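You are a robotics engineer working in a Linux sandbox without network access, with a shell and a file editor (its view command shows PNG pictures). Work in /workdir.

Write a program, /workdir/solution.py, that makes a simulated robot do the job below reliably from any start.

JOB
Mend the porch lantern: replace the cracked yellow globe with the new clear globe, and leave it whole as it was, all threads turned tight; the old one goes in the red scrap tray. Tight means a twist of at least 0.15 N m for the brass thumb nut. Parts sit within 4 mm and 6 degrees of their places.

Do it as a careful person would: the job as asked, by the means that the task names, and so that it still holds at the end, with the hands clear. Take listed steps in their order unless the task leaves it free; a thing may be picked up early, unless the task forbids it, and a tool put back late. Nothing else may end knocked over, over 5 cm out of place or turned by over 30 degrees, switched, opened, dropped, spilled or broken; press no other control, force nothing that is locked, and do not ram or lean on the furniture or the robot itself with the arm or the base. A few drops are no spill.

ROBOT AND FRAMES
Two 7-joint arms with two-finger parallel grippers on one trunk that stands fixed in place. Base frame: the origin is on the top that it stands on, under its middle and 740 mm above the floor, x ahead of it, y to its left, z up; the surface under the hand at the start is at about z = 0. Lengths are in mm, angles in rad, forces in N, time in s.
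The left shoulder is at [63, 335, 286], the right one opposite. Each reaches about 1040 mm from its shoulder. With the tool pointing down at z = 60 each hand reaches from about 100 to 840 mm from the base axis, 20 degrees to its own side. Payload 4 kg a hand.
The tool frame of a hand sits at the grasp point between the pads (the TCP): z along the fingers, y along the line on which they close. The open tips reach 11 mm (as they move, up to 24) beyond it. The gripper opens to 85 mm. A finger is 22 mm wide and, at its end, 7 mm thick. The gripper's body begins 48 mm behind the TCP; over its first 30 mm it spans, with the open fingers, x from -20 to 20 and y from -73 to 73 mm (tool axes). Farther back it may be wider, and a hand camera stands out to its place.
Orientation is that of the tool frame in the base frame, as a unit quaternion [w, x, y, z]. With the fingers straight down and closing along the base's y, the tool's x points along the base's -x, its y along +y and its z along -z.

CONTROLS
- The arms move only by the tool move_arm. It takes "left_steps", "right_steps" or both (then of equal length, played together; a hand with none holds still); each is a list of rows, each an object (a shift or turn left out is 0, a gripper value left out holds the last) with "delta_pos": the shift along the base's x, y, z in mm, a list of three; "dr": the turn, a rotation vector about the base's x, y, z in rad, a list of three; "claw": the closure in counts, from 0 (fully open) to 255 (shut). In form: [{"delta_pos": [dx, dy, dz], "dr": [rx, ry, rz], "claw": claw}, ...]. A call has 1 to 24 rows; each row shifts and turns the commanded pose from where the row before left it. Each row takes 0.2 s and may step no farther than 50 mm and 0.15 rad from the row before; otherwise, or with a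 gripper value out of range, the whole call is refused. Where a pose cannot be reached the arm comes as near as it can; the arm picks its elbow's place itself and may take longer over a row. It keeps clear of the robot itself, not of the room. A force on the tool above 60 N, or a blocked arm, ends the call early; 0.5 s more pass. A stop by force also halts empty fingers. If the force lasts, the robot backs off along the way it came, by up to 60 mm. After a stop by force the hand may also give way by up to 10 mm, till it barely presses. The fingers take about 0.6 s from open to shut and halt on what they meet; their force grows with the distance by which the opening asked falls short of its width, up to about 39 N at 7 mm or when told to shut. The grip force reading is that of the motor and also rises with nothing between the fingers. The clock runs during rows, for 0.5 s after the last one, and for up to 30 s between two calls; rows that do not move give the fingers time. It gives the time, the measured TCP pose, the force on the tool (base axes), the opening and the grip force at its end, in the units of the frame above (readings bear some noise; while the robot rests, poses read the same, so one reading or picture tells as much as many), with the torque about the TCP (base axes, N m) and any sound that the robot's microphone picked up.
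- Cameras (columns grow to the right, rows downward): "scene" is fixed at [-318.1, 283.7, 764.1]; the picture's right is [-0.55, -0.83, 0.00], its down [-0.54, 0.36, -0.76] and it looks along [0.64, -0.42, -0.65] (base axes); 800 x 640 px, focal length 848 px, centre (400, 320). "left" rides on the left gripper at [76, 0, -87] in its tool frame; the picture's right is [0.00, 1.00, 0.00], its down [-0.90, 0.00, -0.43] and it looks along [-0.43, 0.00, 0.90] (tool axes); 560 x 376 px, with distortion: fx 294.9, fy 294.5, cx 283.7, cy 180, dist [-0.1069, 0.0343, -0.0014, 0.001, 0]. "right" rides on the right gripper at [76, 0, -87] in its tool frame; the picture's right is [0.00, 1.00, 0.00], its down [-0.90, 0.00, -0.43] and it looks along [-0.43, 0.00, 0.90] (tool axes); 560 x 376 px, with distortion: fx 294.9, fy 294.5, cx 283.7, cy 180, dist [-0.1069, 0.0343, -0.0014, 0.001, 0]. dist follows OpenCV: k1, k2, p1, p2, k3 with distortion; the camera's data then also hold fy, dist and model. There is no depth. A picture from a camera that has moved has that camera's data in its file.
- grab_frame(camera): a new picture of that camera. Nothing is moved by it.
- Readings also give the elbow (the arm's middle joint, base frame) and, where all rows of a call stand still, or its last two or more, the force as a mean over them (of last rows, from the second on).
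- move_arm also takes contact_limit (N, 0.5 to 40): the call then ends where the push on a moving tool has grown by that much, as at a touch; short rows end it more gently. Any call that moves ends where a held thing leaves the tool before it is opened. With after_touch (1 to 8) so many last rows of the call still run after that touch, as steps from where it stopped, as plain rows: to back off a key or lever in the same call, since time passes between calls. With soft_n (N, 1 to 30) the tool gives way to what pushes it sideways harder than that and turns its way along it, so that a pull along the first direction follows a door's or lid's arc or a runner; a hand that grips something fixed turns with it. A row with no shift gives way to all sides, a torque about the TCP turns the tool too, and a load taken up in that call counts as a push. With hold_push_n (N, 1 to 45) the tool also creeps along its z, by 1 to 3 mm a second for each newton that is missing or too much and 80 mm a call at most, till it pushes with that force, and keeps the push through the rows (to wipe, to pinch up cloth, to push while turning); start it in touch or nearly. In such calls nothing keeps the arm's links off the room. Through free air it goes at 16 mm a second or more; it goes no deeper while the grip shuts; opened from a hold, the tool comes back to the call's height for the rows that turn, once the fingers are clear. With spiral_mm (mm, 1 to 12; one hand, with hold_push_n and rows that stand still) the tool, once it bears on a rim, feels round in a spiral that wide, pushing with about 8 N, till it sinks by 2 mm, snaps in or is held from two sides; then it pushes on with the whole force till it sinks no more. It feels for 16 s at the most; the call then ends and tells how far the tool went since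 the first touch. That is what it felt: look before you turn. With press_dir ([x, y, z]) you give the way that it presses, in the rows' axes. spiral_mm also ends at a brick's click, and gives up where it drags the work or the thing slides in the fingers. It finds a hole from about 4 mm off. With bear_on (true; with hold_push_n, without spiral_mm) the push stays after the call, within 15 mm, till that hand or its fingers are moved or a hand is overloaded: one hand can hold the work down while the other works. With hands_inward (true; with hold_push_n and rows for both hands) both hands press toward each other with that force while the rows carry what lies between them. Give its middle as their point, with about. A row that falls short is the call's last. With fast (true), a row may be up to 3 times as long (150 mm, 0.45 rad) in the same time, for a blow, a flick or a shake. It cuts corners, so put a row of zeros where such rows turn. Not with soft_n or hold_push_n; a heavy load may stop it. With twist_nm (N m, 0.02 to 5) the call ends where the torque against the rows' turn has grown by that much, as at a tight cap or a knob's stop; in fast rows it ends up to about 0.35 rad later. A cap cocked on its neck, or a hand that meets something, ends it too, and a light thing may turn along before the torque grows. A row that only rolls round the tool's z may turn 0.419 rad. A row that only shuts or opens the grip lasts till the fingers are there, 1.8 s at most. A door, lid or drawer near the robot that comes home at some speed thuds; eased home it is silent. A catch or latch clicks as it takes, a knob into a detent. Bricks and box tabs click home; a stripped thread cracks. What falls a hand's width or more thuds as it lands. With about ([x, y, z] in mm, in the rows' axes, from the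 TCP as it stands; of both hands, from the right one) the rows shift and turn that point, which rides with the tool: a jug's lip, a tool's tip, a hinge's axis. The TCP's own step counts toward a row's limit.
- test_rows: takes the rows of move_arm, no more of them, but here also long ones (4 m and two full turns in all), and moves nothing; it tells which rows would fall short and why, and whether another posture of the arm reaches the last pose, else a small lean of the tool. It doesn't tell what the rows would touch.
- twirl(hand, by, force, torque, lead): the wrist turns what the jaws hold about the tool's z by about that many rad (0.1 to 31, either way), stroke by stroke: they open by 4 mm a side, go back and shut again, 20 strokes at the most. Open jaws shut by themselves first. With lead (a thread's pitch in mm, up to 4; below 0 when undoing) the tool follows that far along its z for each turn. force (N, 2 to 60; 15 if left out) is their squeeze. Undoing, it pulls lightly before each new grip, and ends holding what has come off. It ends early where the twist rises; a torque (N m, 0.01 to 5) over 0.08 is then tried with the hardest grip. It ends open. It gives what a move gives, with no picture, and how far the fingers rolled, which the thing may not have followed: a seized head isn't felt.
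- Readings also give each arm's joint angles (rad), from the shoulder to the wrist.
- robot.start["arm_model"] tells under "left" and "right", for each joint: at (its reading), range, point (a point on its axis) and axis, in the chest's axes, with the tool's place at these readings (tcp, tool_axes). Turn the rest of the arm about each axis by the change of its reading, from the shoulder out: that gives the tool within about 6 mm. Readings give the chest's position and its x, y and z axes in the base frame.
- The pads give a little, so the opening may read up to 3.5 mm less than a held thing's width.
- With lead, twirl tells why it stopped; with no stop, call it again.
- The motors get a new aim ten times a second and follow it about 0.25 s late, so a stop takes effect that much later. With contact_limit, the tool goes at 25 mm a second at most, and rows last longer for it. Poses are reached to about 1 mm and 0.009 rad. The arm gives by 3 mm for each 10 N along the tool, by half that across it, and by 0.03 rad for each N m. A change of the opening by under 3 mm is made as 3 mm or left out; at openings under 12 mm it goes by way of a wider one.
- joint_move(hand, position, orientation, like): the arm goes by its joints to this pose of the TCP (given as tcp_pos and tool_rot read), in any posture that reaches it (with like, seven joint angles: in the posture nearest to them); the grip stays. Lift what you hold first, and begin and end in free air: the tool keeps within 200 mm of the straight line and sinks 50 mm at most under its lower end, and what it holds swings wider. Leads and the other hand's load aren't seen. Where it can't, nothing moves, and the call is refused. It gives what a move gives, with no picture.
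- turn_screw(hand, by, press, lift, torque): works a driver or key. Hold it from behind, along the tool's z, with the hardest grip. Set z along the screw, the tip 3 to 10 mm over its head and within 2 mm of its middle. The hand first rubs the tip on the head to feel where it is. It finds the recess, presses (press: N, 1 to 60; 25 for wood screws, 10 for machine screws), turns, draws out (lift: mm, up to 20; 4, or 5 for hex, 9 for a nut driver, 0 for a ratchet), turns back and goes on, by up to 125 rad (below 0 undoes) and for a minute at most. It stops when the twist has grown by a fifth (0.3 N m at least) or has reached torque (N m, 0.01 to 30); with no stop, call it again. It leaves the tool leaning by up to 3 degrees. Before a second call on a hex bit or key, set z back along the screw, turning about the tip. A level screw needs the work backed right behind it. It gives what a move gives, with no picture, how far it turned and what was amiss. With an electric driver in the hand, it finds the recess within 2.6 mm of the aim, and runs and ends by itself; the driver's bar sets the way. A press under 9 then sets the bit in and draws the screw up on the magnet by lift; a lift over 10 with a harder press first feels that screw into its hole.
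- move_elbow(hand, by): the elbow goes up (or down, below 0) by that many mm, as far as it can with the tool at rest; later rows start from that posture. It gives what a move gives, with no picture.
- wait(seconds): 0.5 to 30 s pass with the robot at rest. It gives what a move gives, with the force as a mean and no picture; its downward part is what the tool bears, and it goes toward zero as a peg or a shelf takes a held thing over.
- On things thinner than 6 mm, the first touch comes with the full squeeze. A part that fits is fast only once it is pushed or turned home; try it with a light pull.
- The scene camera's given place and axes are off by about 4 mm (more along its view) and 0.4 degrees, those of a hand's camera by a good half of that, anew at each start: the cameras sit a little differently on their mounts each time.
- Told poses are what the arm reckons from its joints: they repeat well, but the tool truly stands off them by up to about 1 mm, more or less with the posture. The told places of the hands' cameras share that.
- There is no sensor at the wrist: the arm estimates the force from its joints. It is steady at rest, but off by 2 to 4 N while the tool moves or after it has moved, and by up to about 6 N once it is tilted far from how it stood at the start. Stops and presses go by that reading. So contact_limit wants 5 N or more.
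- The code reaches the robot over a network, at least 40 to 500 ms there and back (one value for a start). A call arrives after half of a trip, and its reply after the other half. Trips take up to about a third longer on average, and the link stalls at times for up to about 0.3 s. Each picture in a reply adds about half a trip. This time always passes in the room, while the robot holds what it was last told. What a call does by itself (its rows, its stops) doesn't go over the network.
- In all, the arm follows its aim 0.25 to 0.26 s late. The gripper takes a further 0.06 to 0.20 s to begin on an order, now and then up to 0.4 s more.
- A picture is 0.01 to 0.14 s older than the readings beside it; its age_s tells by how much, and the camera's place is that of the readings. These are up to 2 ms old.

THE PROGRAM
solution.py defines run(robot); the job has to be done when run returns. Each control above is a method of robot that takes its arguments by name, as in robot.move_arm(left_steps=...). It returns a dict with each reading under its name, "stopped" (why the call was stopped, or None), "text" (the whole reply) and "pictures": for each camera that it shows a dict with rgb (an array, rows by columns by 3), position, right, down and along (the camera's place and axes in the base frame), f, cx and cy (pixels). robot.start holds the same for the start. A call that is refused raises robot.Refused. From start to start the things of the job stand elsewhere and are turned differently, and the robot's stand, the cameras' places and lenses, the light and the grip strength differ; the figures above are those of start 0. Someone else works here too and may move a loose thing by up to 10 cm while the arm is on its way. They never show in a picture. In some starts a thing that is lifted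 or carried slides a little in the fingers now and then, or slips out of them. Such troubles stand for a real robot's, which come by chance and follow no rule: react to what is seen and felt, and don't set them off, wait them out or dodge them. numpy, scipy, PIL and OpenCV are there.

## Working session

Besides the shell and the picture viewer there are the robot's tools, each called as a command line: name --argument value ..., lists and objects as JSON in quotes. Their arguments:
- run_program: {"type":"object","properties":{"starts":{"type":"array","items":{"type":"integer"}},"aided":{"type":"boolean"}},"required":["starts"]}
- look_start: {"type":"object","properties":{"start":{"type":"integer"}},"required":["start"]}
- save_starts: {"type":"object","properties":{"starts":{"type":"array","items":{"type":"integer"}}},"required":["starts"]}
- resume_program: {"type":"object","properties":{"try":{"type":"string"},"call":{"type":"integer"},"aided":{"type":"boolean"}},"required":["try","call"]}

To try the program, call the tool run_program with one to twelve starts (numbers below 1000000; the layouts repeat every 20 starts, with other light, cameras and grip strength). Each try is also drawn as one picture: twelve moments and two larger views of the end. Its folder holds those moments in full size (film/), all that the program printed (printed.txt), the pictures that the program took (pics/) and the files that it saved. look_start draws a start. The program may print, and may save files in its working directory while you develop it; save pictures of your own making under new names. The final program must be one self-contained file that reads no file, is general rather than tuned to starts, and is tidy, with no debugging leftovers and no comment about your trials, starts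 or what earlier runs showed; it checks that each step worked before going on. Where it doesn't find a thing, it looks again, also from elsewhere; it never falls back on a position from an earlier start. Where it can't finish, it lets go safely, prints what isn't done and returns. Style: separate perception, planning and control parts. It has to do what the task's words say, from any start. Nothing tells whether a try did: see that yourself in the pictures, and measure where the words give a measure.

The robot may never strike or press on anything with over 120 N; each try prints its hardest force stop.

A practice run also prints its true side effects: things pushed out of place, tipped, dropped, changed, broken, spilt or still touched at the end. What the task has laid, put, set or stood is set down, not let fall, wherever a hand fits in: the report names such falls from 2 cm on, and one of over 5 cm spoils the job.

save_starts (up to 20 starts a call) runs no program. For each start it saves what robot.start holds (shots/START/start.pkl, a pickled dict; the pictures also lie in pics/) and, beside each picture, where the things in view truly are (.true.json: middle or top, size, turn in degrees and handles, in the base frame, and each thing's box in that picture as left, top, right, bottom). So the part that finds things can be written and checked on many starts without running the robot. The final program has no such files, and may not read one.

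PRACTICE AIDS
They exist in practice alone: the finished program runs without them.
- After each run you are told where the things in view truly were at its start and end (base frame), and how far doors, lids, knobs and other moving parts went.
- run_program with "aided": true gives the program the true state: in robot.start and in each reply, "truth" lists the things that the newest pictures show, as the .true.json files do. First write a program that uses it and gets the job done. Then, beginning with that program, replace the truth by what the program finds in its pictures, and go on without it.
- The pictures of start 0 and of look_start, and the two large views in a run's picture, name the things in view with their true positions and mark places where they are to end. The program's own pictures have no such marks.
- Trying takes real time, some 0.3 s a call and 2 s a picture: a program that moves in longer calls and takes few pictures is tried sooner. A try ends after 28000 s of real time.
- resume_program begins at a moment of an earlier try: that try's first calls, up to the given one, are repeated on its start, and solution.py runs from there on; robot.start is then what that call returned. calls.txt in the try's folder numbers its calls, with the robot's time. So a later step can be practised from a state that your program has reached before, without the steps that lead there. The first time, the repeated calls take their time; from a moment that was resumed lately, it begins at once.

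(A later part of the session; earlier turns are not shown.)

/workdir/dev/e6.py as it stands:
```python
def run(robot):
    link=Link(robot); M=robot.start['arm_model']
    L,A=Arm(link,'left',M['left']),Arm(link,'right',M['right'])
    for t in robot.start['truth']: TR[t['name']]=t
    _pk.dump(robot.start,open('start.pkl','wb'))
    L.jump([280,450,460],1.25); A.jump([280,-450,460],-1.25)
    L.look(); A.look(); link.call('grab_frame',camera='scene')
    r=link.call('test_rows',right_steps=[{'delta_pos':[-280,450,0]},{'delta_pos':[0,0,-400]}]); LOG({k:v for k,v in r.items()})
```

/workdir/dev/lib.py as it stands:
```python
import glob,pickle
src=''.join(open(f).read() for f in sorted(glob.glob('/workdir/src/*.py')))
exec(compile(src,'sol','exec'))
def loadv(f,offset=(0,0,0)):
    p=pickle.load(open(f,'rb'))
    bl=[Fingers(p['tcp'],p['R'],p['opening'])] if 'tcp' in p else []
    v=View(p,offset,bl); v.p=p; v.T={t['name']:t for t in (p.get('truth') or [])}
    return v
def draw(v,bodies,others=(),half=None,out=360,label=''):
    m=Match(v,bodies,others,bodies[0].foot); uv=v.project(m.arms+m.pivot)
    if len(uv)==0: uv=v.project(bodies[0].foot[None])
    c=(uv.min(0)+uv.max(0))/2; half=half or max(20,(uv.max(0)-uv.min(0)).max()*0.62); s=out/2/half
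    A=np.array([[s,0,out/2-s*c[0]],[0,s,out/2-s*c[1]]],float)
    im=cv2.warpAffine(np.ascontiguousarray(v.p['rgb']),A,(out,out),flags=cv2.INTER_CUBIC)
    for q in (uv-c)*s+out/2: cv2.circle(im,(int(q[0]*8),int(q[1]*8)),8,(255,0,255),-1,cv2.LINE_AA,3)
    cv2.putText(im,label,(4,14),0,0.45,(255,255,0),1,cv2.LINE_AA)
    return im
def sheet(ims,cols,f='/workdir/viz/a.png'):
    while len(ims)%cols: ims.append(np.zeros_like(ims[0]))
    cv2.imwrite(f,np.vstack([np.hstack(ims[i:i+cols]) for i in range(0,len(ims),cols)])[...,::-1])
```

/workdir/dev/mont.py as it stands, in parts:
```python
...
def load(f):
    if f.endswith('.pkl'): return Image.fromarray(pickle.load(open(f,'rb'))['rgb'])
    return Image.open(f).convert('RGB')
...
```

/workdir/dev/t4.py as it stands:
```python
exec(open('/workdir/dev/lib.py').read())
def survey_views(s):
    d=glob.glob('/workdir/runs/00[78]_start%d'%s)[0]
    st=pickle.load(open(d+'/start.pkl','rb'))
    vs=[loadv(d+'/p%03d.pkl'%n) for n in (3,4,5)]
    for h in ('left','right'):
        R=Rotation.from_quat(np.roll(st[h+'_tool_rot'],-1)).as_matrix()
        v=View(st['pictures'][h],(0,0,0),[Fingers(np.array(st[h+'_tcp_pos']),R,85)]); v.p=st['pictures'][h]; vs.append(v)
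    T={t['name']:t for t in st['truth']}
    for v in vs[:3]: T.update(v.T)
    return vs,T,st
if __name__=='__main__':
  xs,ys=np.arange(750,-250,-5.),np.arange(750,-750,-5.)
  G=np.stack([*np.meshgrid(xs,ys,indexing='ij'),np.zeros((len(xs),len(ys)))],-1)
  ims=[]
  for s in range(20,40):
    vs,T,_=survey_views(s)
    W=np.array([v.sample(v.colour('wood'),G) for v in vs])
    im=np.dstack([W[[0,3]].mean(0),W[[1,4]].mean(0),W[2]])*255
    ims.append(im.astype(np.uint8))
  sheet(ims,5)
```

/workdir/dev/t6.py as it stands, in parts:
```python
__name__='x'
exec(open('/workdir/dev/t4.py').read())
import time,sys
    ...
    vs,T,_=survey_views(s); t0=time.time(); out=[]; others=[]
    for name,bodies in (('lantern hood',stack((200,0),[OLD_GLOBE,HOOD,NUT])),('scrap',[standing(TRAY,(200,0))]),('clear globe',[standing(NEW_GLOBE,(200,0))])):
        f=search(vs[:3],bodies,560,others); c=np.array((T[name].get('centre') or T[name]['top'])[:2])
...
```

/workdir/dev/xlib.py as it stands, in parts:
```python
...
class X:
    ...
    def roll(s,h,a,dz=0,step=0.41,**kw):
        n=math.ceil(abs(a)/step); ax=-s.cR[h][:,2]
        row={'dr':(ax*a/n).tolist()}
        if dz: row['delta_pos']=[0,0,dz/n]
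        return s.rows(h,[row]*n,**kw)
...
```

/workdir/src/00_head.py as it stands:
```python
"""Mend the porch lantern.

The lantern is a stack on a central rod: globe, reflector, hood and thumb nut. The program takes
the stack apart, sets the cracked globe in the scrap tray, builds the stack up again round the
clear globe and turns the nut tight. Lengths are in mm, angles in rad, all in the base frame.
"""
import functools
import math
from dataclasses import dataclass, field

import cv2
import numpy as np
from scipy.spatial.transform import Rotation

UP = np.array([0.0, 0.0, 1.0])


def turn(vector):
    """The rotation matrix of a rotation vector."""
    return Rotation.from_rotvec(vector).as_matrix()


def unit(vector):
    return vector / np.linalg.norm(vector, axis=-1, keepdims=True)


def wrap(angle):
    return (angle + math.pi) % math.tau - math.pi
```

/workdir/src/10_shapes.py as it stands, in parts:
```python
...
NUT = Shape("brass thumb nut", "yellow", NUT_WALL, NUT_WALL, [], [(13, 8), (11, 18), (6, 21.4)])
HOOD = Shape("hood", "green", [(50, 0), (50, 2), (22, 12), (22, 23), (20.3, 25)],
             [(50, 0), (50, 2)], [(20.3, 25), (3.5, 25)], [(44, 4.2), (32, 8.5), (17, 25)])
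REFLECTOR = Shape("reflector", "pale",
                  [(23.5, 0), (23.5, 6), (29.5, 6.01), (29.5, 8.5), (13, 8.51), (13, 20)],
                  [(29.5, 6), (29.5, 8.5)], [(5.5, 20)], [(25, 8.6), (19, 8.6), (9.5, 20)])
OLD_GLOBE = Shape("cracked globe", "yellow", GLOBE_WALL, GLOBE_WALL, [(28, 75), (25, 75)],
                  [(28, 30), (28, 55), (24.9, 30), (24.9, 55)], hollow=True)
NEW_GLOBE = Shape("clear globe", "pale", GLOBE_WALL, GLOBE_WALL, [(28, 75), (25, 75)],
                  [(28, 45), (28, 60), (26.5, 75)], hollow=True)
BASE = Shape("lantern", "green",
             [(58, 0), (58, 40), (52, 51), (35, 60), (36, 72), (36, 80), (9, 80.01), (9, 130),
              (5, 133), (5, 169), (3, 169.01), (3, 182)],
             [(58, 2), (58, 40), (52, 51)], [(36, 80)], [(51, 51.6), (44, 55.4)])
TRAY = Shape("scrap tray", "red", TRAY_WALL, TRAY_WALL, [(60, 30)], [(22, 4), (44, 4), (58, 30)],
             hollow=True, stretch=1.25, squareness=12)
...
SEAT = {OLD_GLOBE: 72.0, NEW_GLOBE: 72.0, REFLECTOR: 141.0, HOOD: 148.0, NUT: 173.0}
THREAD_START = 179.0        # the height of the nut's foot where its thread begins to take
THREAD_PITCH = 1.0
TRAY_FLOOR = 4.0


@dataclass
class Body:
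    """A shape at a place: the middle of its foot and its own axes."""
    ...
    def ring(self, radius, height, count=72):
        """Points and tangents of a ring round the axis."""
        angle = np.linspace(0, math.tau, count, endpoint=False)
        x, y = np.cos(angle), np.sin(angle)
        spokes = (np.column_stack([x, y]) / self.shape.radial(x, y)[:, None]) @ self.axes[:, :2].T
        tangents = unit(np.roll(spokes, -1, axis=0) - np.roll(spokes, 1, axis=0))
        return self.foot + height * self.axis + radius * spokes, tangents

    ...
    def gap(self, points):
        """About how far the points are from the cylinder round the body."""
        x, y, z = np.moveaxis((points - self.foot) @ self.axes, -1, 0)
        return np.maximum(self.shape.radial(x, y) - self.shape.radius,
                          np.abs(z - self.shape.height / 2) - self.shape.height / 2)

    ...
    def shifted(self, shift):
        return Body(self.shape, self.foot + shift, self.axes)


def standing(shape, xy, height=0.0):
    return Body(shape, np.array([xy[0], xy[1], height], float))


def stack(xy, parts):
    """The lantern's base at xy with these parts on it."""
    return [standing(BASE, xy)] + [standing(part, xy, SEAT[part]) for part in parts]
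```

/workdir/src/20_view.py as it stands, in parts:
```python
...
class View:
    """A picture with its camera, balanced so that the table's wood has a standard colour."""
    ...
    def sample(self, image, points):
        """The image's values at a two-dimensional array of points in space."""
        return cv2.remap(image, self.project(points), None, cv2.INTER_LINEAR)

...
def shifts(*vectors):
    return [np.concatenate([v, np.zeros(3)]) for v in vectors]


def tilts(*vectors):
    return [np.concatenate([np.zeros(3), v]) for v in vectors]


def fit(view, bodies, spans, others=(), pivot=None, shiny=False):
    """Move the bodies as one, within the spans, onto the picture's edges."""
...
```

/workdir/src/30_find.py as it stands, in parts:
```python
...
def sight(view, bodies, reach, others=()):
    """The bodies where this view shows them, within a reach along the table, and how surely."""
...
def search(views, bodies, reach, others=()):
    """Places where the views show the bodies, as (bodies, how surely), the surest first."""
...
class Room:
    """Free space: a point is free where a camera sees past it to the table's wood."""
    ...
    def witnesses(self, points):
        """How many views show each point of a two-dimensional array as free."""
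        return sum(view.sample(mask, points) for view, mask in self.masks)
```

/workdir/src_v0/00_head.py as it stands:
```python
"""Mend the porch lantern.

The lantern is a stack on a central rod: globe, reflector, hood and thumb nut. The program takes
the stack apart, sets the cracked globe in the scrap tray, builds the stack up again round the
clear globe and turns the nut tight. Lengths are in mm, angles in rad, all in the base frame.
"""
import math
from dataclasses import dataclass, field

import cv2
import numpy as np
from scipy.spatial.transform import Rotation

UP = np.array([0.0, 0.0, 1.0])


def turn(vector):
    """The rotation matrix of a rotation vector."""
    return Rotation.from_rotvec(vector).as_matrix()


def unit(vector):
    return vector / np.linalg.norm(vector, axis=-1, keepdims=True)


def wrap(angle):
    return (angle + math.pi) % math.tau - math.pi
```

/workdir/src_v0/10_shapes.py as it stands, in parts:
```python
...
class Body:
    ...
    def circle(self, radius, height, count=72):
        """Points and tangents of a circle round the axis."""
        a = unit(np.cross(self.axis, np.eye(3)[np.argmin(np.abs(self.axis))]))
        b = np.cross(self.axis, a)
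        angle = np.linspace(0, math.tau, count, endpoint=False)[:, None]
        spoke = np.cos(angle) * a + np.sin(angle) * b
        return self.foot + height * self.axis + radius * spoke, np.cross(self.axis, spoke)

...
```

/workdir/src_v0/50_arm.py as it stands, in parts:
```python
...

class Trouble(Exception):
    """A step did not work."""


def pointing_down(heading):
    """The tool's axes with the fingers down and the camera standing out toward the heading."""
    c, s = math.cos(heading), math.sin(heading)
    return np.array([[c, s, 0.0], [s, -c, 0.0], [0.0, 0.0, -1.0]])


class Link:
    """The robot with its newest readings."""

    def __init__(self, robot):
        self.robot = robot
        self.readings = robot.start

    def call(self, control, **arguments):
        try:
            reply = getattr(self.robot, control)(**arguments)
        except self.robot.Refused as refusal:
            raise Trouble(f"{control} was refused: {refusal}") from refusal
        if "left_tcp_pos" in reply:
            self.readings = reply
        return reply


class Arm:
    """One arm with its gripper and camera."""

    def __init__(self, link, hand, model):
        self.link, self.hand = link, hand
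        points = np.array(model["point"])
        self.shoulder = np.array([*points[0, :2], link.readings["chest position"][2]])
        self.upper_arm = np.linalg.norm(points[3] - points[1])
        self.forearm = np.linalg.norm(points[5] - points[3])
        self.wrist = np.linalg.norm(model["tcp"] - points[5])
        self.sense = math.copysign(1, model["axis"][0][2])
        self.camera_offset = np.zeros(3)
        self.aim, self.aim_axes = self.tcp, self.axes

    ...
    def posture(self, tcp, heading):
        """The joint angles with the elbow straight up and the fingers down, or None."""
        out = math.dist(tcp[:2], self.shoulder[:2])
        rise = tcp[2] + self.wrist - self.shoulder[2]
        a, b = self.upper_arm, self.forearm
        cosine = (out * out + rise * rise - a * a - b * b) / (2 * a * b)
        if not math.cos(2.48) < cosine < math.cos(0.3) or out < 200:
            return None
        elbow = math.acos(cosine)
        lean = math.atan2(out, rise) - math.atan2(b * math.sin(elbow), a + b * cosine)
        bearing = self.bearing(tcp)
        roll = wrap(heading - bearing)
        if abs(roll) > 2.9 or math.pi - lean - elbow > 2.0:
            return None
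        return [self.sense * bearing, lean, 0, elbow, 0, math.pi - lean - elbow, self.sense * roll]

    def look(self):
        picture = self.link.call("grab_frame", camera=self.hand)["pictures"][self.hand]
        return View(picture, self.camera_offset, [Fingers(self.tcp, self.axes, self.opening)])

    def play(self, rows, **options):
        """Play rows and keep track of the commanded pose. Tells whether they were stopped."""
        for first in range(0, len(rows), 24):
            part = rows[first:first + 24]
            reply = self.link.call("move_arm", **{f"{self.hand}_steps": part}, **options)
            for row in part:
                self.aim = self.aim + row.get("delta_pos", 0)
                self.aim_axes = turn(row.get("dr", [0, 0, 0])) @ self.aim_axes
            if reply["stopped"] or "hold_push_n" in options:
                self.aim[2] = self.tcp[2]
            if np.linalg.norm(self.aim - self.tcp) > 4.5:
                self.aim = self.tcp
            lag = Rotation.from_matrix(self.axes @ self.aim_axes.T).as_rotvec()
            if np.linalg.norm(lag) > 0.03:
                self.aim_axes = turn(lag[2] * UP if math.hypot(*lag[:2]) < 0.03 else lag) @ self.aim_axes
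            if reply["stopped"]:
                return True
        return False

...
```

```bash
cd /workdir; cat > src/35_world.py <<'E'
class World:
    """Where the things are, as far as the pictures have told."""

    SURE, CERTAIN = 0.42, 0.55

    def __init__(self):
        self.room = Room()
        self.loose = {}         # the things that stand by themselves, by their shapes
        self.mounted = [OLD_GLOBE, REFLECTOR, HOOD, NUT]
        self.nut_rise = 0.0     # how far the nut has come up its thread
        self.ruled_out = []     # what was taken for a thing from afar, and was not

    def knows(self, shape):
        return (BASE if shape in self.mounted else shape) in self.loose

    def body(self, shape):
        if shape not in self.mounted:
            return self.loose[shape]
        return standing(shape, self.loose[BASE].foot, SEAT[shape] + self.nut_rise * (shape is NUT))

    def bodies(self, without=()):
        return [self.body(shape) for shape in [*self.loose, *self.mounted]
                if self.knows(shape) and shape not in without]

    def group(self, shape):
        """The shapes by which a thing is recognised; the first of them stands by itself."""
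        if shape is BASE or shape in self.mounted:
            return [BASE] + [part for part in self.mounted if part is not NUT]
        return [shape]

    def remove(self, part):
        self.loose.pop(part, None)
        if part in self.mounted:
            self.mounted.remove(part)

    def track(self, view, shape, reach, held=()):
        """Bring a thing's place up to date from a near view. Tells whether it was seen."""
        group = self.group(shape)
        bodies, others = [self.body(s) for s in group], [*self.bodies(group), *held]
        found = [sight(view, bodies, reach, others)]
        if found[0][1] < self.CERTAIN:
            found += search([view], bodies, 160, others)
        bodies, surety = max(found, key=lambda f: f[1])
        if surety < self.SURE:
            self.ruled_out.append(self.loose.pop(group[0]))
            return False
        self.loose[group[0]] = bodies[0]
        return True

    def discover(self, views, shape):
        """Look for a thing all over the table. Tells whether it was seen."""
        group = self.group(shape)
        guess = stack(TABLE_MIDDLE, group[1:]) if group[0] is BASE else [standing(shape, TABLE_MIDDLE)]
        for bodies, surety in search(views, guess, TABLE_REACH, self.bodies(group)):
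            known_false = any(b.shape is group[0] and math.dist(b.foot, bodies[0].foot) < 20
                              for b in self.ruled_out)
            if surety > (self.CERTAIN if known_false else self.SURE):
                self.loose[group[0]] = bodies[0]
                return True
        return False

    def shows(self, view, part):
        """Whether the view shows the part itself where it is thought to be."""
        return sight(view, [self.body(part)], 2.5, self.bodies([part]))[1] > self.SURE


class Hold:
    """How a part sits between the fingers, in the tool's axes."""

    def __init__(self, body, view, tcp, axes):
        self.shape = body.shape
        self.taken = Body(body.shape, (body.foot - tcp) @ axes * [1, 0, 1], axes.T @ body.axes)
        self.part = self.taken
        x, y, z = axes.T
        looks, _ = fit(view, [self.placed(tcp, axes)], shifts(2.5 * x, 2 * y, 2 * z))
        self.bias = (looks[0].foot - self.placed(tcp, axes).foot) @ axes

    def placed(self, tcp, axes):
        """The part in the base frame, for this pose of the tool."""
        return Body(self.shape, tcp + axes @ self.part.foot, axes @ self.part.axes)

    def follow(self, view, tcp, axes):
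        """Compare the part's outline with that at the grip. Tells whether the part has slid."""
        x, y, z = axes.T
        guess = self.placed(tcp, axes).shifted(axes @ self.bias)
        _, unmoved = fit(view, [guess], shifts(0.2 * x, 0.2 * y))
        spans = shifts(5 * x, 0.5 * y) + tilts(0.4 * y) + shifts(5 * z) * (self.shape is not NUT)
        (slid,), rating = fit(view, [guess], spans, pivot=tcp + 16 * z)
        if rating < unmoved + 0.05:
            return False
        self.part = Body(self.shape, (slid.foot - tcp) @ axes - self.bias, axes.T @ slid.axes)
        return True

    def tool_pose(self, foot, heading):
        """The tool's pose that holds the part upright with its foot at this point."""
        axes = pointing_down(heading)
        axes = turn(np.cross(axes @ self.part.axis, UP)) @ axes
        return foot - axes @ self.part.foot, axes


def camera_error(sightings):
    """A thing's true xy and the camera's offset, from (seen place, camera's axes) pairs."""
    matrix = np.vstack([np.hstack([np.eye(3)[:, :2], -axes]) for _, axes in sightings])
    solution = np.linalg.lstsq(matrix, np.concatenate([p for p, _ in sightings]), rcond=None)[0]
    return solution[:2], solution[2:]


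E
cat > src/40_plan.py <<'E'
# ======================================================================================
# Planning
# ======================================================================================

@dataclass(frozen=True)
class Grip:
    height: float           # of the TCP over the part's foot
    width: float
    squeeze: float = 0.0    # the opening asked


GLASS_GRIP = Grip(70, 56, 51.5)
GRIPS = {NUT: Grip(27.5, 26), HOOD: Grip(35, 44), REFLECTOR: Grip(33, 26),
         OLD_GLOBE: GLASS_GRIP, NEW_GLOBE: GLASS_GRIP}
FINGER_ROOM = 20.0          # how much wider than a part the fingers come down round it
CLEAR_HEIGHT = 285.0        # nothing on the table stands as high
LANTERN_HOVER = 250.0       # the TCP's height for a close look at the lantern


def hand_points(opening):
    """Points on the hand in the tool's axes, in three shells: its skin and two margins."""
    finger = opening / 2 + 11
    skin = [(x, side * y, z) for side in (-1, 1) for x in (-12, 12)
            for y, z in ((finger, 18), (finger + 6, -5), (70, -30), (73, -50), (73, -75))]
    skin += [(50 * math.cos(a), 50 * math.sin(a), z) for a in np.arange(8) * math.tau / 8
             for z in (-90, -150)]
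    skin += [(x, y, z) for x, z in ((70, -62), (100, -75), (100, -115)) for y in (-25, 0, 25)]
    skin = np.array(skin)
    return np.array([skin + margin * unit(skin * [1, 1, 0]) for margin in (3, 15, 32)])


def crowding(world, tcp, heading, opening, target):
    """How near the hand would come to things other than the target."""
    points = tcp + hand_points(opening) @ pointing_down(heading).T
    group = [*world.group(target), target]
    unseen = (world.room.witnesses(points) < 0.5) & (points[..., 2] < CLEAR_HEIGHT)
    unseen &= np.linalg.norm((points - tcp)[..., :2], axis=-1) > 62
    known = np.any([body.gap(points) < 0 for body in world.bodies(group)] or [unseen], axis=0)
    return float((unseen + 3.0 * known).sum(axis=1) @ [1.0, 0.3, 0.1])


def headings(world, arm, tcp, opening, target):
    """The headings at which the hand can work at this point, the roomiest first."""
    bearing = arm.bearing(tcp)
    rolls = [roll for roll in np.arange(-11, 12) * 0.25 if arm.posture(tcp, bearing + roll)]
    rolls.sort(key=lambda roll: crowding(world, tcp, bearing + roll, opening, target) + 0.7 * abs(roll))
    return [bearing + roll for roll in rolls]


def strain(arm, xy):
    """How awkward it is for the arm to work at this place; infinite if it cannot."""
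    if any(arm.posture([xy[0], xy[1], z], arm.bearing(xy)) is None for z in (30, 360)):
        return math.inf
    out = math.dist(xy[:2], arm.shoulder[:2])
    return abs(out - 430) + 4 * max(0, 280 - out)


def best_arm(arms, places, at_work):
    def cost(arm):
        return max(strain(arm, place) for place in places) + 120 * (arm is not at_work)

    arm = min(arms, key=cost)
    if math.isinf(cost(arm)):
        raise Trouble("no arm reaches that far")
    return arm


def free_spot(world, arm, near):
    """A bare place on the table, with room for the hand, handy to the arm and near this point."""
    marks = np.arange(-480, 481, 20.0)
    grid = np.stack([*np.meshgrid(marks + near[0], marks + near[1]), np.zeros((49, 49))], -1)
    grid = grid.reshape(-1, 1, 3)

    def rings(pairs):
        return grid + np.vstack([standing(HOOD, (0, 0)).ring(r, z, 24)[0] for r, z in pairs])

    table = world.room.witnesses(rings([(15, 0), (40, 0), (65, 0), (90, 0)])) > 1.5
    air = world.room.witnesses(rings([(100, 80), (100, 160), (100, 240)])) > 0.5
    cost = 3000 * (1 - table.mean(axis=1)) + 1000 * (1 - air.mean(axis=1))
    cost += [strain(arm, spot) / 2 + math.dist(spot[:2], near[:2]) for spot in grid[:, 0]]
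    cost[table.mean(axis=1) < 0.85] = math.inf
    for body in world.bodies():
        cost[body.gap(grid[:, 0] + UP) < (125 if body.shape.height > 40 else 85)] = math.inf
    if np.isinf(cost.min()):
        raise Trouble("there is no free place on the table")
    return grid[np.argmin(cost), 0]


E
python3 - <<'E'
s=open('/workdir/src/10_shapes.py').read()
s=s.replace("TRAY_FLOOR = 4.0\n","TRAY_FLOOR = 4.0\nTABLE_MIDDLE, TABLE_REACH = (200, 0), 600       # the square in which things are looked for\n")
open('/workdir/src/10_shapes.py','w').write(s)
s=open('/workdir/src/50_arm.py').read()
a=s.index('class Trouble'); b=s.index('class Link')
moved=s[a:b]; s=s[:a]+s[b:]
h=open('/workdir/src/00_head.py').read()
open('/workdir/src/00_head.py','w').write(h+moved)
a=s.index('    def play(self')
s=s[:a]+'''    def holds(self, width):
        return width - 4 < self.opening < width + 2

    def play(self, rows, **options):
        """Play rows and keep track of the commanded pose. Tells whether they were stopped."""
        for first in range(0, len(rows), 24):
            part = rows[first:first + 24]
            reply = self.link.call("move_arm", **{f"{self.hand}_steps": part}, **options)
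            for row in part:
                self.aim = self.aim + row.get("delta_pos", 0)
                self.aim_axes = turn(row.get("dr", [0, 0, 0])) @ self.aim_axes
            self.aim = np.clip(self.aim, self.tcp - self.STICTION, self.tcp + self.STICTION)
            lag = Rotation.from_matrix(self.axes @ self.aim_axes.T).as_rotvec()
            if np.linalg.norm(lag) > 0.03:
                self.aim_axes = turn(lag * UP if math.hypot(*lag[:2]) < 0.03 else lag) @ self.aim_axes
            if reply["stopped"]:
                return True
        self.aim[2] -= self.GIVE * options.get("hold_push_n", 0)
        return False

    def rows_to(self, tcp, axes=None, stride=45.0):
        shift = np.asarray(tcp, float) - self.aim
        spin = np.zeros(3) if axes is None else Rotation.from_matrix(axes @ self.aim_axes.T).as_rotvec()
        count = max(1, math.ceil(np.linalg.norm(shift) / stride), math.ceil(np.linalg.norm(spin) / 0.14))
        return [{"delta_pos": (shift / count).tolist(), "dr": (spin / count).tolist()}] * count

    def rows_round(self, angle, stride=0.41):
        """Rows that roll the tool, counterclockwise as seen from behind it."""
        count = max(1, math.ceil(abs(angle) / stride))
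        return [{"dr": (-self.aim_axes[:, 2] * angle / count).tolist()}] * count

    @staticmethod
    def claw(opening):
        return {"claw": int(np.clip(round((85.2 - opening) / 0.334), 0, 255))}

    def set_opening(self, opening):
        self.play([self.claw(opening)])

    def can_reach(self, tcp):
        """Whether the straight way there is clear of the robot itself."""
        rows = self.rows_to(tcp, stride=1000)
        return "would fall short" not in self.link.call("test_rows", **{f"{self.hand}_steps": rows})["text"]

    def move(self, tcp, axes=None, stride=45.0, opening=None):
        """Go straight there through free air."""
        rows = self.rows_to(tcp, axes, stride)
        if opening is not None:
            rows = [{**row, **self.claw(opening)} for row in rows]
        if self.play(rows) or np.linalg.norm(self.tcp - tcp) > 7:
            raise Trouble(f"the {self.hand} hand did not get to {np.round(tcp)}")

    def rise(self, height, stride=45.0):
        if self.tcp[2] < height - 2:
            self.move(np.array([*self.aim[:2], height]), stride=stride)

    def centre(self, xy, tolerance=0.45):
        """Take out the sideways error that friction in the joints leaves."""
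        for _ in range(3):
            miss = np.append(xy - self.tcp[:2], 0)
            if np.linalg.norm(miss) < tolerance:
                break
            self.play([{"delta_pos": (miss * (0.55 if np.linalg.norm(miss) < 1.5 else 0.8)).tolist()}])

    def lower(self, height):
        """Go down till the height is reached or the tool touches. Tells whether it touched."""
        return self.play(self.rows_to([*self.aim[:2], height], stride=10), contact_limit=6.0)

    def feel_for_hole(self):
        self.play([{"delta_pos": [0, 0, 0]}] * 2, hold_push_n=8.0, spiral_mm=3.5, press_dir=[0, 0, -1])

    def screw(self, angle, push, torque=None, stride=0.41):
        """Turn what the fingers hold while pressing on it. Tells how far it went and if it stopped."""
        before = self.heading
        options = {"twist_nm": torque} if torque else {}
        stopped = self.play(self.rows_round(angle, stride), hold_push_n=push, **options)
        turned = angle / 2 + wrap(self.heading - before - angle / 2)
        return abs(turned), stopped

    def jump(self, tcp, heading):
        """Go there by the joints, into the posture with the elbow up."""
        like = self.posture(tcp, heading)
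        if like is None:
            raise Trouble(f"the {self.hand} hand cannot reach {np.round(tcp)}")
        axes = pointing_down(heading)
        reply = self.link.call("joint_move", hand=self.hand, position=[float(v) for v in tcp], like=like,
                               orientation=np.roll(Rotation.from_matrix(axes).as_quat(), 1).tolist())
        self.aim, self.aim_axes = np.array(tcp, float), axes
        if reply["stopped"] or np.linalg.norm(self.tcp - tcp) > 7:
            self.aim, self.aim_axes = self.tcp, self.axes
            raise Trouble(f"the {self.hand} hand did not get to {np.round(tcp)}")

    def rest(self):
        """Go out of the way, with the camera looking over the table."""
        side = math.copysign(1, self.shoulder[1])
        place = self.shoulder + [217, side * 115, 175]
        if math.dist(self.tcp, place) > 10:
            self.jump(place, side * 1.25)


'''
s=s.replace('''    """One arm with its gripper and camera."""
''','''    """One arm with its gripper and camera."""

    STICTION = np.array([0.8, 0.8, 0.3])    # how far the tool may stick off its aim
    GIVE = 0.35                             # mm for each newton along the tool
''').replace('''        self.camera_offset = np.zeros(3)
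''','''        self.camera_offset, self.calibrated = np.zeros(3), False
''')
open('/workdir/src/50_arm.py','w').write(s)
E
cat > src/60_job.py <<'E'
class Job:
    """The steps of the job, each with its checks."""

    STROKE = 5.4            # one turn of the wrist, centred on the arm's bearing
    PUSH = 12.0             # presses the lantern on the table so that it does not turn along
    TORQUE = 0.3            # twice what counts as tight
    # The foot's height from which a part has to be exactly over the rod, and how high over its
    # seat it may seem to stop when it is home.
    THREADING = {NEW_GLOBE: (88, 4.5), REFLECTOR: (178, 4.5), HOOD: (166, 4.5), NUT: (186, 7.7)}

    def __init__(self, robot):
        self.link = Link(robot)
        self.arms = [Arm(self.link, hand, robot.start["arm_model"][hand]) for hand in ("left", "right")]
        self.world = World()
        self.arm = None
        self.hold = None

    # ---- Finding things ----

    def held(self):
        return [self.hold.placed(self.arm.tcp, self.arm.axes)] if self.hold else []

    def travel(self, xy, heading):
        height = CLEAR_HEIGHT + (GRIPS[self.hold.shape].height if self.hold else 25)
        self.arm.rise(height)
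        self.arm.jump(np.array([xy[0], xy[1], height]), heading)

    def rest(self):
        if self.arm:
            self.arm.rise(CLEAR_HEIGHT + 70)
            self.arm.rest()

    def overview(self):
        """Views of the whole table, from both hands at rest and from the scene camera."""
        self.rest()
        for arm in self.arms:
            arm.rest()
        scene = self.link.call("grab_frame", camera="scene")["pictures"]["scene"]
        return [View(scene)] + [arm.look() for arm in self.arms]

    def outlooks(self):
        """Ever new sets of views: the overview first, then from above one place after another."""
        yield self.overview()
        for y in (-150, 150, -400, 400):
            self.use(best_arm(self.arms, [(330, y)], self.arm) if not self.hold else self.arm)
            views = []
            for heading in (-0.8, 0.8):
                self.travel((330, y), heading + self.arm.bearing((330, y)))
                views.append(self.arm.look())
            yield views

    def find(self, *shapes):
        """Make sure that the places of these things are known."""
        outlooks = self.outlooks()
        while missing := [shape for shape in shapes if not self.world.knows(shape)]:
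            views = next(outlooks, None)
            if views is None:
                raise Trouble(f"the {missing[0].name} is nowhere to be seen")
            for shape in missing:
                self.world.discover(views, shape)

    def survey(self):
        views = self.overview()
        for view in views + [View(self.link.robot.start["pictures"][arm.hand]) for arm in self.arms]:
            self.world.room.add(view)
        for shape in (BASE, TRAY, NEW_GLOBE):
            self.world.discover(views, shape)
        self.find(BASE, TRAY, NEW_GLOBE)

    def use(self, arm):
        if arm is not self.arm:
            self.rest()
            self.arm = arm

    def go_over(self, tcp, opening, target):
        """Travel to above a working point, at a heading that leaves the hand room down there."""
        tried = []
        for heading in headings(self.world, self.arm, tcp, opening, target):
            if len(tried) < 4 and all(abs(heading - other) > 0.6 for other in tried):
                tried.append(heading)
                self.travel(tcp, heading)
                if self.arm.can_reach(tcp):
                    return
        raise Trouble(f"the {self.arm.hand} hand has no room at the {target.name}")

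    def approach(self, shape, work_height, hover, opening, roll=None):
        """Come over a thing, looking twice on the way down, since it may have been moved."""
        for _ in range(5):
            self.find(shape)
            place = self.world.body(shape).foot
            if roll is None:
                self.go_over(np.array([*place[:2], work_height]), opening, shape)
            else:
                self.travel(place, self.arm.bearing(place) + roll)
            if not self.still_there(shape, 22):
                continue
            place = self.world.body(shape).foot
            self.arm.move(np.array([*place[:2], hover]), opening=None if self.hold else opening)
            if self.still_there(shape, 7):
                return
        raise Trouble(f"the {shape.name} does not stay where it is seen")

    def still_there(self, shape, reach, view=None):
        before = self.world.body(shape).foot
        seen = self.world.track(view or self.arm.look(), shape, reach, self.held())
        return seen and math.dist(before, self.world.body(shape).foot) < 1.5 * reach

    def calibrate(self):
        """Find how the hand's camera sits, from two opposite looks at the lantern."""
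        arm, world, sightings = self.arm, self.world, []
        self.approach(BASE, LANTERN_HOVER, LANTERN_HOVER, 60, math.pi - self.STROKE / 2)
        bodies = [world.body(shape) for shape in world.group(BASE)]
        for second in (False, True):
            if second:
                arm.jump(arm.aim, arm.heading - math.pi)
            view = arm.look()
            found, rating = fit(view, bodies, shifts(*np.diag([11, 11, 7])), world.bodies(world.group(BASE)))
            if rating < World.SURE:
                raise Trouble("the lantern is not clear in the picture")
            sightings.append((found[0].foot, view.axes))
        xy, offset = camera_error(sightings)
        if np.linalg.norm(offset) > 10:
            raise Trouble("two looks at the lantern do not agree")
        world.loose[BASE] = standing(BASE, xy)
        arm.camera_offset, arm.calibrated = offset, True

    # ---- Taking and putting ----

    def shut(self, part, rows=()):
        self.arm.play([*rows, self.arm.claw(GRIPS[part].squeeze)])
        if not self.arm.holds(GRIPS[part].width):
            raise Trouble(f"the fingers did not close on the {part.name}")

    def reach_for(self, part, roll=None):
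        """Bring the open fingers down round a part."""
        arm, grip = self.arm, GRIPS[part]
        on_lantern = part in self.world.mounted
        height = self.world.body(part).foot[2] + grip.height
        self.approach(part, height, LANTERN_HOVER if on_lantern else height + 65,
                      grip.width + FINGER_ROOM, roll)
        body = self.world.body(part)
        top = max(body.foot[2] + part.height, BASE.height * on_lantern)
        arm.move(np.array([*body.foot[:2], top + 32]))
        if arm.lower(height) and arm.tcp[2] > height + 2:
            raise Trouble(f"the fingers met something beside the {part.name}")
        arm.centre(body.foot[:2], 0.8)

    def take_hold(self, part):
        arm = self.arm
        self.hold = Hold(self.world.body(part), arm.look(), arm.tcp, arm.axes)
        self.world.remove(part)

    def pick(self, part):
        on_lantern = part in self.world.mounted
        if part is NUT and on_lantern:
            self.unscrew()
        else:
            self.reach_for(part)
            self.shut(part)
            self.take_hold(part)
        self.arm.rise(GRIPS[part].height + (BASE.height + 8 if on_lantern else 30), stride=12)
        self.check_hold()

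    def check_hold(self):
        if not self.arm.holds(GRIPS[self.hold.shape].width):
            raise Trouble(f"the {self.hold.shape.name} has left the fingers")

    def look_at_hold(self):
        """Look how the part sits in the fingers. Gives the view and whether the part has slid."""
        self.check_hold()
        view = self.arm.look()
        return view, self.hold.follow(view, self.arm.tcp, self.arm.axes)

    def let_go(self, hover):
        part, self.hold = self.hold.shape, None
        self.arm.set_opening(GRIPS[part].width + FINGER_ROOM)
        self.arm.rise(self.arm.tcp[2] + 12, stride=6)
        self.arm.rise(hover)

    def set_down(self, foot):
        """From above it, stand the held part at this point and see that it stands there."""
        arm, part = self.arm, self.hold.shape
        self.look_at_hold()
        tcp, axes = self.hold.tool_pose(foot, arm.heading)
        arm.move(tcp + 85 * UP, axes)
        for _ in range(2):
            touched = arm.lower(tcp[2] - 10)
            self.check_hold()
            if arm.tcp[2] < tcp[2] + 2.5:
                break
        if not touched or arm.tcp[2] > tcp[2] + 14:
            raise Trouble(f"the {part.name} did not meet the surface where it should")
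        self.world.loose[part] = standing(part, foot, foot[2])
        self.let_go(tcp[2] + 65)
        if not self.still_there(part, 12):
            raise Trouble(f"the {part.name} does not stand where it was put")

    def park(self):
        part = self.hold.shape
        near = self.world.body(BASE).foot if self.world.knows(BASE) else self.arm.tcp
        spot = free_spot(self.world, self.arm, near)
        self.go_over(spot + GRIPS[part].height * UP, GRIPS[part].width + FINGER_ROOM, part)
        self.set_down(spot)

    def scrap(self):
        grip = GRIPS[self.hold.shape]
        self.approach(TRAY, TRAY_FLOOR + grip.height, 130 + grip.height, grip.width + FINGER_ROOM)
        self.set_down(self.world.body(TRAY).foot + TRAY_FLOOR * UP)

    def aim_at_rod(self, heading):
        """Hover with the held part over the rod, and see how both stand."""
        arm, part = self.arm, self.hold.shape
        aside = pointing_down(heading)[:, 0] * (-40 if part is HOOD else 0)
        for _ in range(4):
            above = self.world.body(BASE).foot + (BASE.height + 14) * UP
            arm.move(*self.hold.tool_pose(above + aside, heading))
            view, slid = self.look_at_hold()
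            if slid and part is NUT and self.regrips < 3:
                self.regrips += 1
                raise Trouble("the nut has slid in the fingers")
            if self.still_there(BASE, 7, view):
                arm.move(*self.hold.tool_pose(self.world.body(BASE).foot + above[2] * UP, heading))
                return
            if not self.world.knows(BASE):
                break
        raise Trouble("the lantern is not where it was")

    def mount(self):
        """Slide the held part down over the rod till it is home."""
        arm, part = self.arm, self.hold.shape
        grip, (narrow, play) = GRIPS[part], self.THREADING[part]
        self.find(BASE)
        place = self.world.body(BASE).foot
        if part is NUT:
            self.travel(place, arm.bearing(place) + self.STROKE / 2)
        else:
            self.go_over(place + (SEAT[part] + grip.height) * UP, grip.width + FINGER_ROOM, BASE)
        heading = arm.heading
        for _ in range(3):
            self.aim_at_rod(heading)
            tcp, _ = self.hold.tool_pose(self.world.body(BASE).foot + SEAT[part] * UP, heading)
            if not arm.lower(tcp[2] - SEAT[part] + narrow):
                arm.centre(tcp[:2])
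            touched = arm.lower(tcp[2] - 5)
            for _ in range(2):
                self.check_hold()
                if touched and arm.tcp[2] > tcp[2] + play:
                    arm.feel_for_hole()
            self.check_hold()
            if touched and arm.tcp[2] < tcp[2] + play:
                break
            arm.rise(tcp[2] - SEAT[part] + BASE.height + 14, stride=12)
        else:
            raise Trouble(f"the {part.name} does not go over the rod")
        self.world.mounted.append(part)
        if part is NUT:
            self.hold, self.world.nut_rise = None, THREAD_START - SEAT[NUT]
            return
        self.let_go(LANTERN_HOVER)
        view = arm.look()
        if not (self.still_there(BASE, 7, view) and self.world.shows(view, part)):
            self.world.remove(part)
            raise Trouble(f"the {part.name} is not seen on its seat")

    # ---- The thread ----

    def regrip_nut(self, roll):
        """Open a little, roll the wrist back to this angle from the bearing and take the nut anew."""
        arm, grip = self.arm, GRIPS[NUT]
        tcp = self.world.body(NUT).foot + grip.height * UP
        back = roll - wrap(arm.heading - arm.bearing(tcp))
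        rows = [arm.claw(grip.width + 10), *arm.rows_to(tcp + 1.5 * UP), *arm.rows_round(back)]
        if arm.play(rows):
            raise Trouble("the hand met something beside the nut")
        self.shut(NUT, arm.rows_to(tcp))

    def turn_nut(self, angle, torque=None, stride=0.41):
        turned, stopped = self.arm.screw(angle, self.PUSH, torque, stride)
        rise = self.world.nut_rise + math.copysign(turned, angle) / math.tau * THREAD_PITCH
        self.world.nut_rise = float(np.clip(rise, 0, THREAD_START - SEAT[NUT]))
        return turned, stopped

    def unscrew(self):
        """Turn the nut off its thread and end holding it."""
        self.reach_for(NUT, -self.STROKE / 2)
        self.shut(NUT)
        to_go = (THREAD_START - SEAT[NUT] - self.world.nut_rise) / THREAD_PITCH * math.tau + 3.5
        for _ in range(14):
            to_go -= self.turn_nut(self.STROKE)[0]
            if to_go < 0 and self.nut_comes_off():
                return
            self.regrip_nut(-self.STROKE / 2)
        raise Trouble("the nut does not come off")

    def nut_comes_off(self):
        """Lift the nut a little and see whether the lantern stays behind."""
        arm, hood = self.arm, self.world.body(HOOD)
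        low = arm.tcp
        self.take_hold(NUT)
        arm.rise(low[2] + 9, stride=4)
        self.check_hold()
        spans = shifts([4, 0, 0], [0, 4, 0], [0, 0, 6])
        (seen,), _ = fit(arm.look(), [hood.shifted(4 * UP)], spans, self.held())
        if seen.foot[2] < hood.foot[2] + 4:
            return True
        arm.lower(low[2])
        self.hold = None
        self.world.mounted.append(NUT)
        return False

    def screw_on(self):
        """Run the nut, held on the rod, down its thread and turn it tight."""
        thread = (THREAD_START - SEAT[NUT]) / THREAD_PITCH * math.tau
        for _ in range(16):
            stopped = self.turn_nut(-self.STROKE, self.TORQUE)[1]
            if stopped and self.nut_resists():
                if self.world.nut_rise < 1.5:
                    break
                self.regrip_nut(-self.STROKE / 2)
                self.turn_nut(self.STROKE)
            self.regrip_nut(self.STROKE / 2)
        else:
            raise Trouble("the nut does not come tight")
        self.world.nut_rise = 0.0
        self.arm.set_opening(GRIPS[NUT].width + FINGER_ROOM)
        self.arm.rise(LANTERN_HOVER, stride=15)
        view = self.arm.look()
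        if not (self.still_there(BASE, 7, view) and self.world.shows(view, NUT)):
            raise Trouble("the nut is not seen on the hood")
        self.tight = True

    def nut_resists(self):
        """Whether the nut takes the full torque once more, slowly and in a fresh grip."""
        self.regrip_nut(max(wrap(self.arm.heading - self.arm.bearing(self.arm.tcp)), -1.5))
        return self.turn_nut(-0.6, self.TORQUE, stride=0.04)[1]

    # ---- The order of things ----

    def is_done(self, part, goal):
        world = self.world
        if goal is BASE:
            return part in world.mounted and (part is not NUT or self.tight)
        if goal is TRAY:
            return (part in world.loose and world.knows(TRAY)
                    and math.dist(world.body(part).foot[:2], world.body(TRAY).foot[:2]) < 25)
        return part in world.loose

    def attempt(self, part, goal):
        """One try at bringing a part to the lantern, to the tray or, with no goal, aside."""
        if not self.hold:
            self.find(BASE, part, goal or BASE)
            if self.is_done(part, goal):
                return
            places = [self.world.body(shape).foot for shape in (part, goal or BASE)]
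            self.use(best_arm(self.arms, places, self.arm))
            if not self.arm.calibrated:
                self.calibrate()
            if part is NUT and goal is BASE and part in self.world.mounted:
                self.reach_for(NUT, self.STROKE / 2)
                self.shut(NUT)
            else:
                self.pick(part)
        if self.hold:
            {BASE: self.mount, TRAY: self.scrap, None: self.park}[goal]()
        if part is NUT and goal is BASE:
            self.screw_on()

    def recover(self, part):
        """Get the hand free after a step has failed, and see what has become of the part."""
        arm = self.arm
        if self.hold and arm.holds(GRIPS[part].width):
            arm.rise(CLEAR_HEIGHT, stride=12)
            self.park()
            return
        self.hold = None
        arm.set_opening(min(85, max(arm.opening, GRIPS[part].width + FINGER_ROOM)))
        arm.rise(CLEAR_HEIGHT, stride=15)
        if part not in self.world.loose:
            self.check_seat(part)

    def check_seat(self, part):
        """See whether a part that may have fallen is on the lantern."""
        self.world.remove(part)
        self.world.mounted.append(part)
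        try:
            self.approach(BASE, LANTERN_HOVER, LANTERN_HOVER, 60, 0.0)
            if self.world.shows(self.arm.look(), part):
                return
        except Trouble:
            pass
        self.world.remove(part)

    def bring(self, part, goal):
        self.regrips, self.tight = 0, False
        for _ in range(7):
            try:
                self.attempt(part, goal)
                if self.is_done(part, goal):
                    return
            except Trouble as trouble:
                print(f"Trying again: {trouble}.")
                try:
                    self.recover(part)
                except Trouble as further:
                    print(f"Also, {further}.")
        raise Trouble(f"the {part.name} could not be brought to its place")

    def stand_down(self):
        """Set down whatever is still held and take the hands away."""
        for step in (lambda: self.hold and self.recover(self.hold.shape), self.rest):
            try:
                step()
            except Trouble as trouble:
                print(f"While standing down, {trouble}.")


STEPS = [
    ("undo the thumb nut", NUT, None),
    ("take off the hood", HOOD, None),
    ("take off the reflector", REFLECTOR, None),
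    ("put the cracked globe in the scrap tray", OLD_GLOBE, TRAY),
    ("put on the clear globe", NEW_GLOBE, BASE),
    ("put the reflector back", REFLECTOR, BASE),
    ("put the hood back", HOOD, BASE),
    ("screw the thumb nut tight", NUT, BASE),
]


def run(robot):
    job, steps = Job(robot), list(STEPS)
    try:
        job.survey()
        while steps:
            job.bring(*steps[0][1:])
            steps.pop(0)
        print("The lantern is mended.")
    except Trouble as trouble:
        print(f"Stopped: {trouble}. Not done: {'; '.join(step[0] for step in steps)}.")
    job.stand_down()
E
cat > dev/t8.py <<'E'
__name__='x'
exec(open('/workdir/dev/t4.py').read())
import types
ims=[]
xs,ys=np.arange(650,-150,-4.),np.arange(650,-650,-4.)
G=np.stack([*np.meshgrid(xs,ys,indexing='ij'),np.zeros((len(xs),len(ys)))],-1)
def px(p): return (int((650-p[1])/4),int((650-p[0])/4))
for s in range(20,40):
    vs,T,st=survey_views(s); link=Link(types.SimpleNamespace(start=st)); arms=[Arm(link,h,st['arm_model'][h]) for h in('left','right')]
    w=World()
    for v in vs: w.room.add(v)
    w.loose[BASE]=standing(BASE,T['lantern hood']['centre']); w.loose[NEW_GLOBE]=standing(NEW_GLOBE,T['clear globe']['centre'])
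    w.loose[TRAY]=Body(TRAY,np.array([*T['scrap']['top'][:2],0.]),turn(UP*np.radians(T['scrap']['yaw'])))
    im=np.ascontiguousarray(vs[2].sample(vs[2].p['rgb'],G)); L=w.body(BASE).foot
    def hand(tcp,h,col):
        R=pointing_down(h); cv2.line(im,px(tcp-73*R[:,1]),px(tcp+73*R[:,1]),col,2); cv2.line(im,px(tcp),px(tcp+100*R[:,0]),col,2)
    A=best_arm(arms,[L],None); out=A.hand[0]
    for p in (NUT,HOOD,REFLECTOR):
        w.remove(p); sp=free_spot(w,A,L); h=headings(w,A,sp+30*UP,50,p)[0]; w.loose[p]=standing(p,sp); cv2.circle(im,px(sp),int(p.radius/4),(0,255,0),1); hand(sp,h,(0,255,255))
    for p,goal in ((OLD_GLOBE,TRAY),(NEW_GLOBE,BASE)):
        A=best_arm(arms,[w.body(p).foot,w.body(goal).foot],A); out+=A.hand[0]
        t=w.body(p).foot+70*UP; h=headings(w,A,t,76,p)[0]; hand(t,h,(255,255,0)); out+='%.1f '%crowding(w,t,h,76,p)
        w.remove(p)
        if goal is TRAY: t=w.body(TRAY).foot+74*UP; h=headings(w,A,t,76,TRAY)[0]; hand(t,h,(255,0,255)); out+='%.1f '%crowding(w,t,h,76,TRAY); w.loose[p]=standing(p,t,4)
    cv2.putText(im,'%d %s'%(s,out),(4,14),0,0.45,(255,255,255),1,cv2.LINE_AA); ims.append(im)
sheet(ims,5)
E
time python3 dev/t8.py
```

```text
Traceback (most recent call last):
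  File "/workdir/dev/t8.py", line 21, in <module>
    A=best_arm(arms,[w.body(p).foot,w.body(goal).foot],A); out+=A.hand[0]
  File "sol", line 575, in best_arm
x.Trouble: no arm reaches that far

real	0m5.946s
user	0m9.177s
sys	0m0.464s
```

View /workdir/viz/a.png

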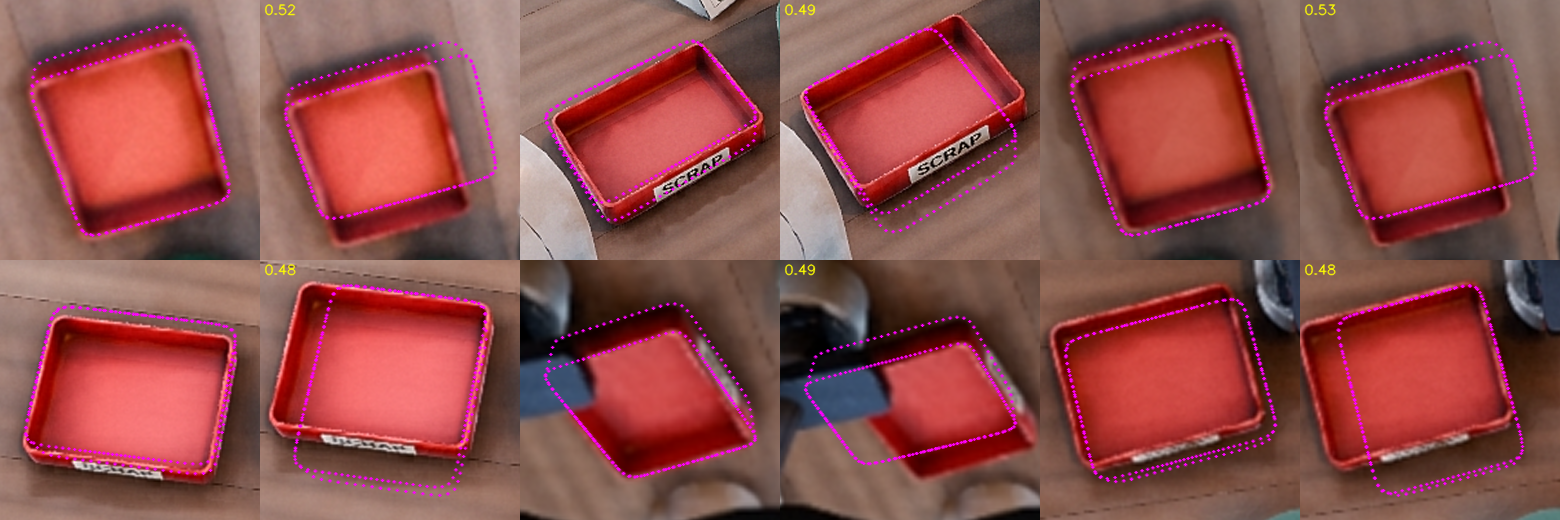

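```bash
cd /workdir; cat > dev/t9.py <<'E'
__name__='x'
exec(open('/workdir/dev/t4.py').read())
import types
vs,T,st=survey_views(20); link=Link(types.SimpleNamespace(start=st)); A=Arm(link,'right',st['arm_model']['right'])
print(A.upper_arm,A.forearm,A.wrist,A.shoulder,st['arm_model']['right']['range'])
for z in (25,70,145,250,310,360,460):
    ok=[o for o in range(100,1000,5) if A.posture([A.shoulder[0]+o,A.shoulder[1],z],0)]; print(z,ok[0],ok[-1])
for s in range(20,40):
    d=glob.glob('/workdir/runs/00[78]_start%d'%s)[0]; st=pickle.load(open(d+'/start.pkl','rb')); link=Link(types.SimpleNamespace(start=st)); arms=[Arm(link,h,st['arm_model'][h]) for h in('left','right')]
    T={t['name']:t for t in st['truth']}
    for n in (3,4,5): T.update({t['name']:t for t in pickle.load(open(d+'/p%03d.pkl'%n,'rb'))['truth']})
    print(s,[[int(math.dist(p[:2],a.shoulder[:2])) for p in (T['lantern hood']['centre'],T['scrap']['top'],T['clear globe']['centre'])] for a in arms],end=' | ' if s%2==0 else '\n')
E
python3 dev/t9.py
```

```text
420.7920270157219 314.367014809124 309.50006462034867 [  60.  -330.   285.8] [[-3.05433, 3.05433], [-2.19911, 2.19911], [-3.05433, 3.05433], [0.03491, 2.53073], [-3.05433, 3.05433], [-2.04204, 2.04204], [-3.05433, 3.05433]]
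25 255 725
70 245 720
145 200 705
250 200 670
310 200 645
360 200 615
460 200 515
20 [[434, 289, 540], [374, 536, 242]] | 21 [[400, 289, 396], [308, 536, 434]]
22 [[419, 289, 543], [353, 536, 188]] | 23 [[425, 470, 215], [348, 190, 460]]
24 [[497, 288, 422], [318, 470, 239]] | 25 [[509, 289, 403], [338, 536, 279]]
26 [[395, 241, 495], [461, 628, 281]] | 27 [[577, 358, 595], [322, 448, 176]]
28 [[484, 289, 378], [428, 536, 324]] | 29 [[409, 288, 532], [290, 470, 153]]
30 [[409, 289, 429], [370, 536, 248]] | 31 [[433, 251, 529], [309, 517, 159]]
32 [[563, 321, 345], [314, 492, 343]] | 33 [[382, 261, 501], [321, 582, 380]]
34 [[341, 180, 462], [338, 550, 379]] | 35 [[371, 289, 499], [360, 536, 238]]
36 [[472, 304, 609], [241, 406, 137]] | 37 [[348, 219, 523], [399, 564, 139]]
38 [[419, 219, 556], [372, 564, 309]] | 39 [[353, 289, 491], [332, 536, 360]]
```

```bash
cd /workdir; python3 - <<'E'
s=open('/workdir/src/40_plan.py').read()
a=s.index('def strain'); b=s.index('def best_arm')
s=s[:a]+'''def strain(arm, tcp):
    """How awkward it is for the arm to work at this point; infinite if it cannot."""
    if not all(arm.posture(tcp + lift * UP, arm.bearing(tcp)) for lift in (0, 90)):
        return math.inf
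    out = math.dist(tcp[:2], arm.shoulder[:2])
    return abs(out - 430) + 6 * max(0, 280 - out)


def within_reach(arm, tcp):
    """The point itself, or else the nearest one toward the shoulder that the arm can reach."""
    inward = unit((arm.shoulder - tcp) * [1, 1, 0])
    points = (tcp + distance * inward for distance in range(0, 300, 10))
    return next((p for p in points if arm.posture(p, arm.bearing(p))), tcp)


'''+s[b:]
s=s.replace("strain(arm, spot) / 2","strain(arm, spot + 20 * UP) / 2")
open('/workdir/src/40_plan.py','w').write(s)
s=open('/workdir/src/50_arm.py').read()
s=s.replace("math.cos(2.48) < cosine < math.cos(0.3)","math.cos(2.51) < cosine < math.cos(0.35)")
open('/workdir/src/50_arm.py','w').write(s)
s=open('/workdir/src/60_job.py').read()
s=s.replace("self.arm.jump(np.array([xy[0], xy[1], height]), heading)","self.arm.jump(within_reach(self.arm, np.array([xy[0], xy[1], height])), heading)")
s=s.replace("best_arm(self.arms, [(330, y)], self.arm)","best_arm(self.arms, [np.array([330, y, CLEAR_HEIGHT])], self.arm)")
s=s.replace("places = [self.world.body(shape).foot for shape in (part, goal or BASE)]","""lantern = self.world.body(BASE).foot + SEAT[part] * UP
            places = [self.world.body(part).foot, self.world.body(TRAY).foot if goal is TRAY else lantern]
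            places = [place + GRIPS[part].height * UP for place in places]""")
s=s.replace("""        rows = self.rows_to(tcp, stride=1000)""","")
open('/workdir/src/60_job.py','w').write(s)
s=open('/workdir/dev/t8.py').read().replace("best_arm(arms,[L],None)","best_arm(arms,[L+200*UP],None)").replace("[w.body(p).foot,w.body(goal).foot]","[w.body(p).foot+70*UP,w.body(goal).foot+(74 if goal is TRAY else 142)*UP]")
open('/workdir/dev/t8.py','w').write(s)
E
time python3 dev/t8.py
```

```text
real	0m16.080s
user	0m27.030s
sys	0m0.787s
```

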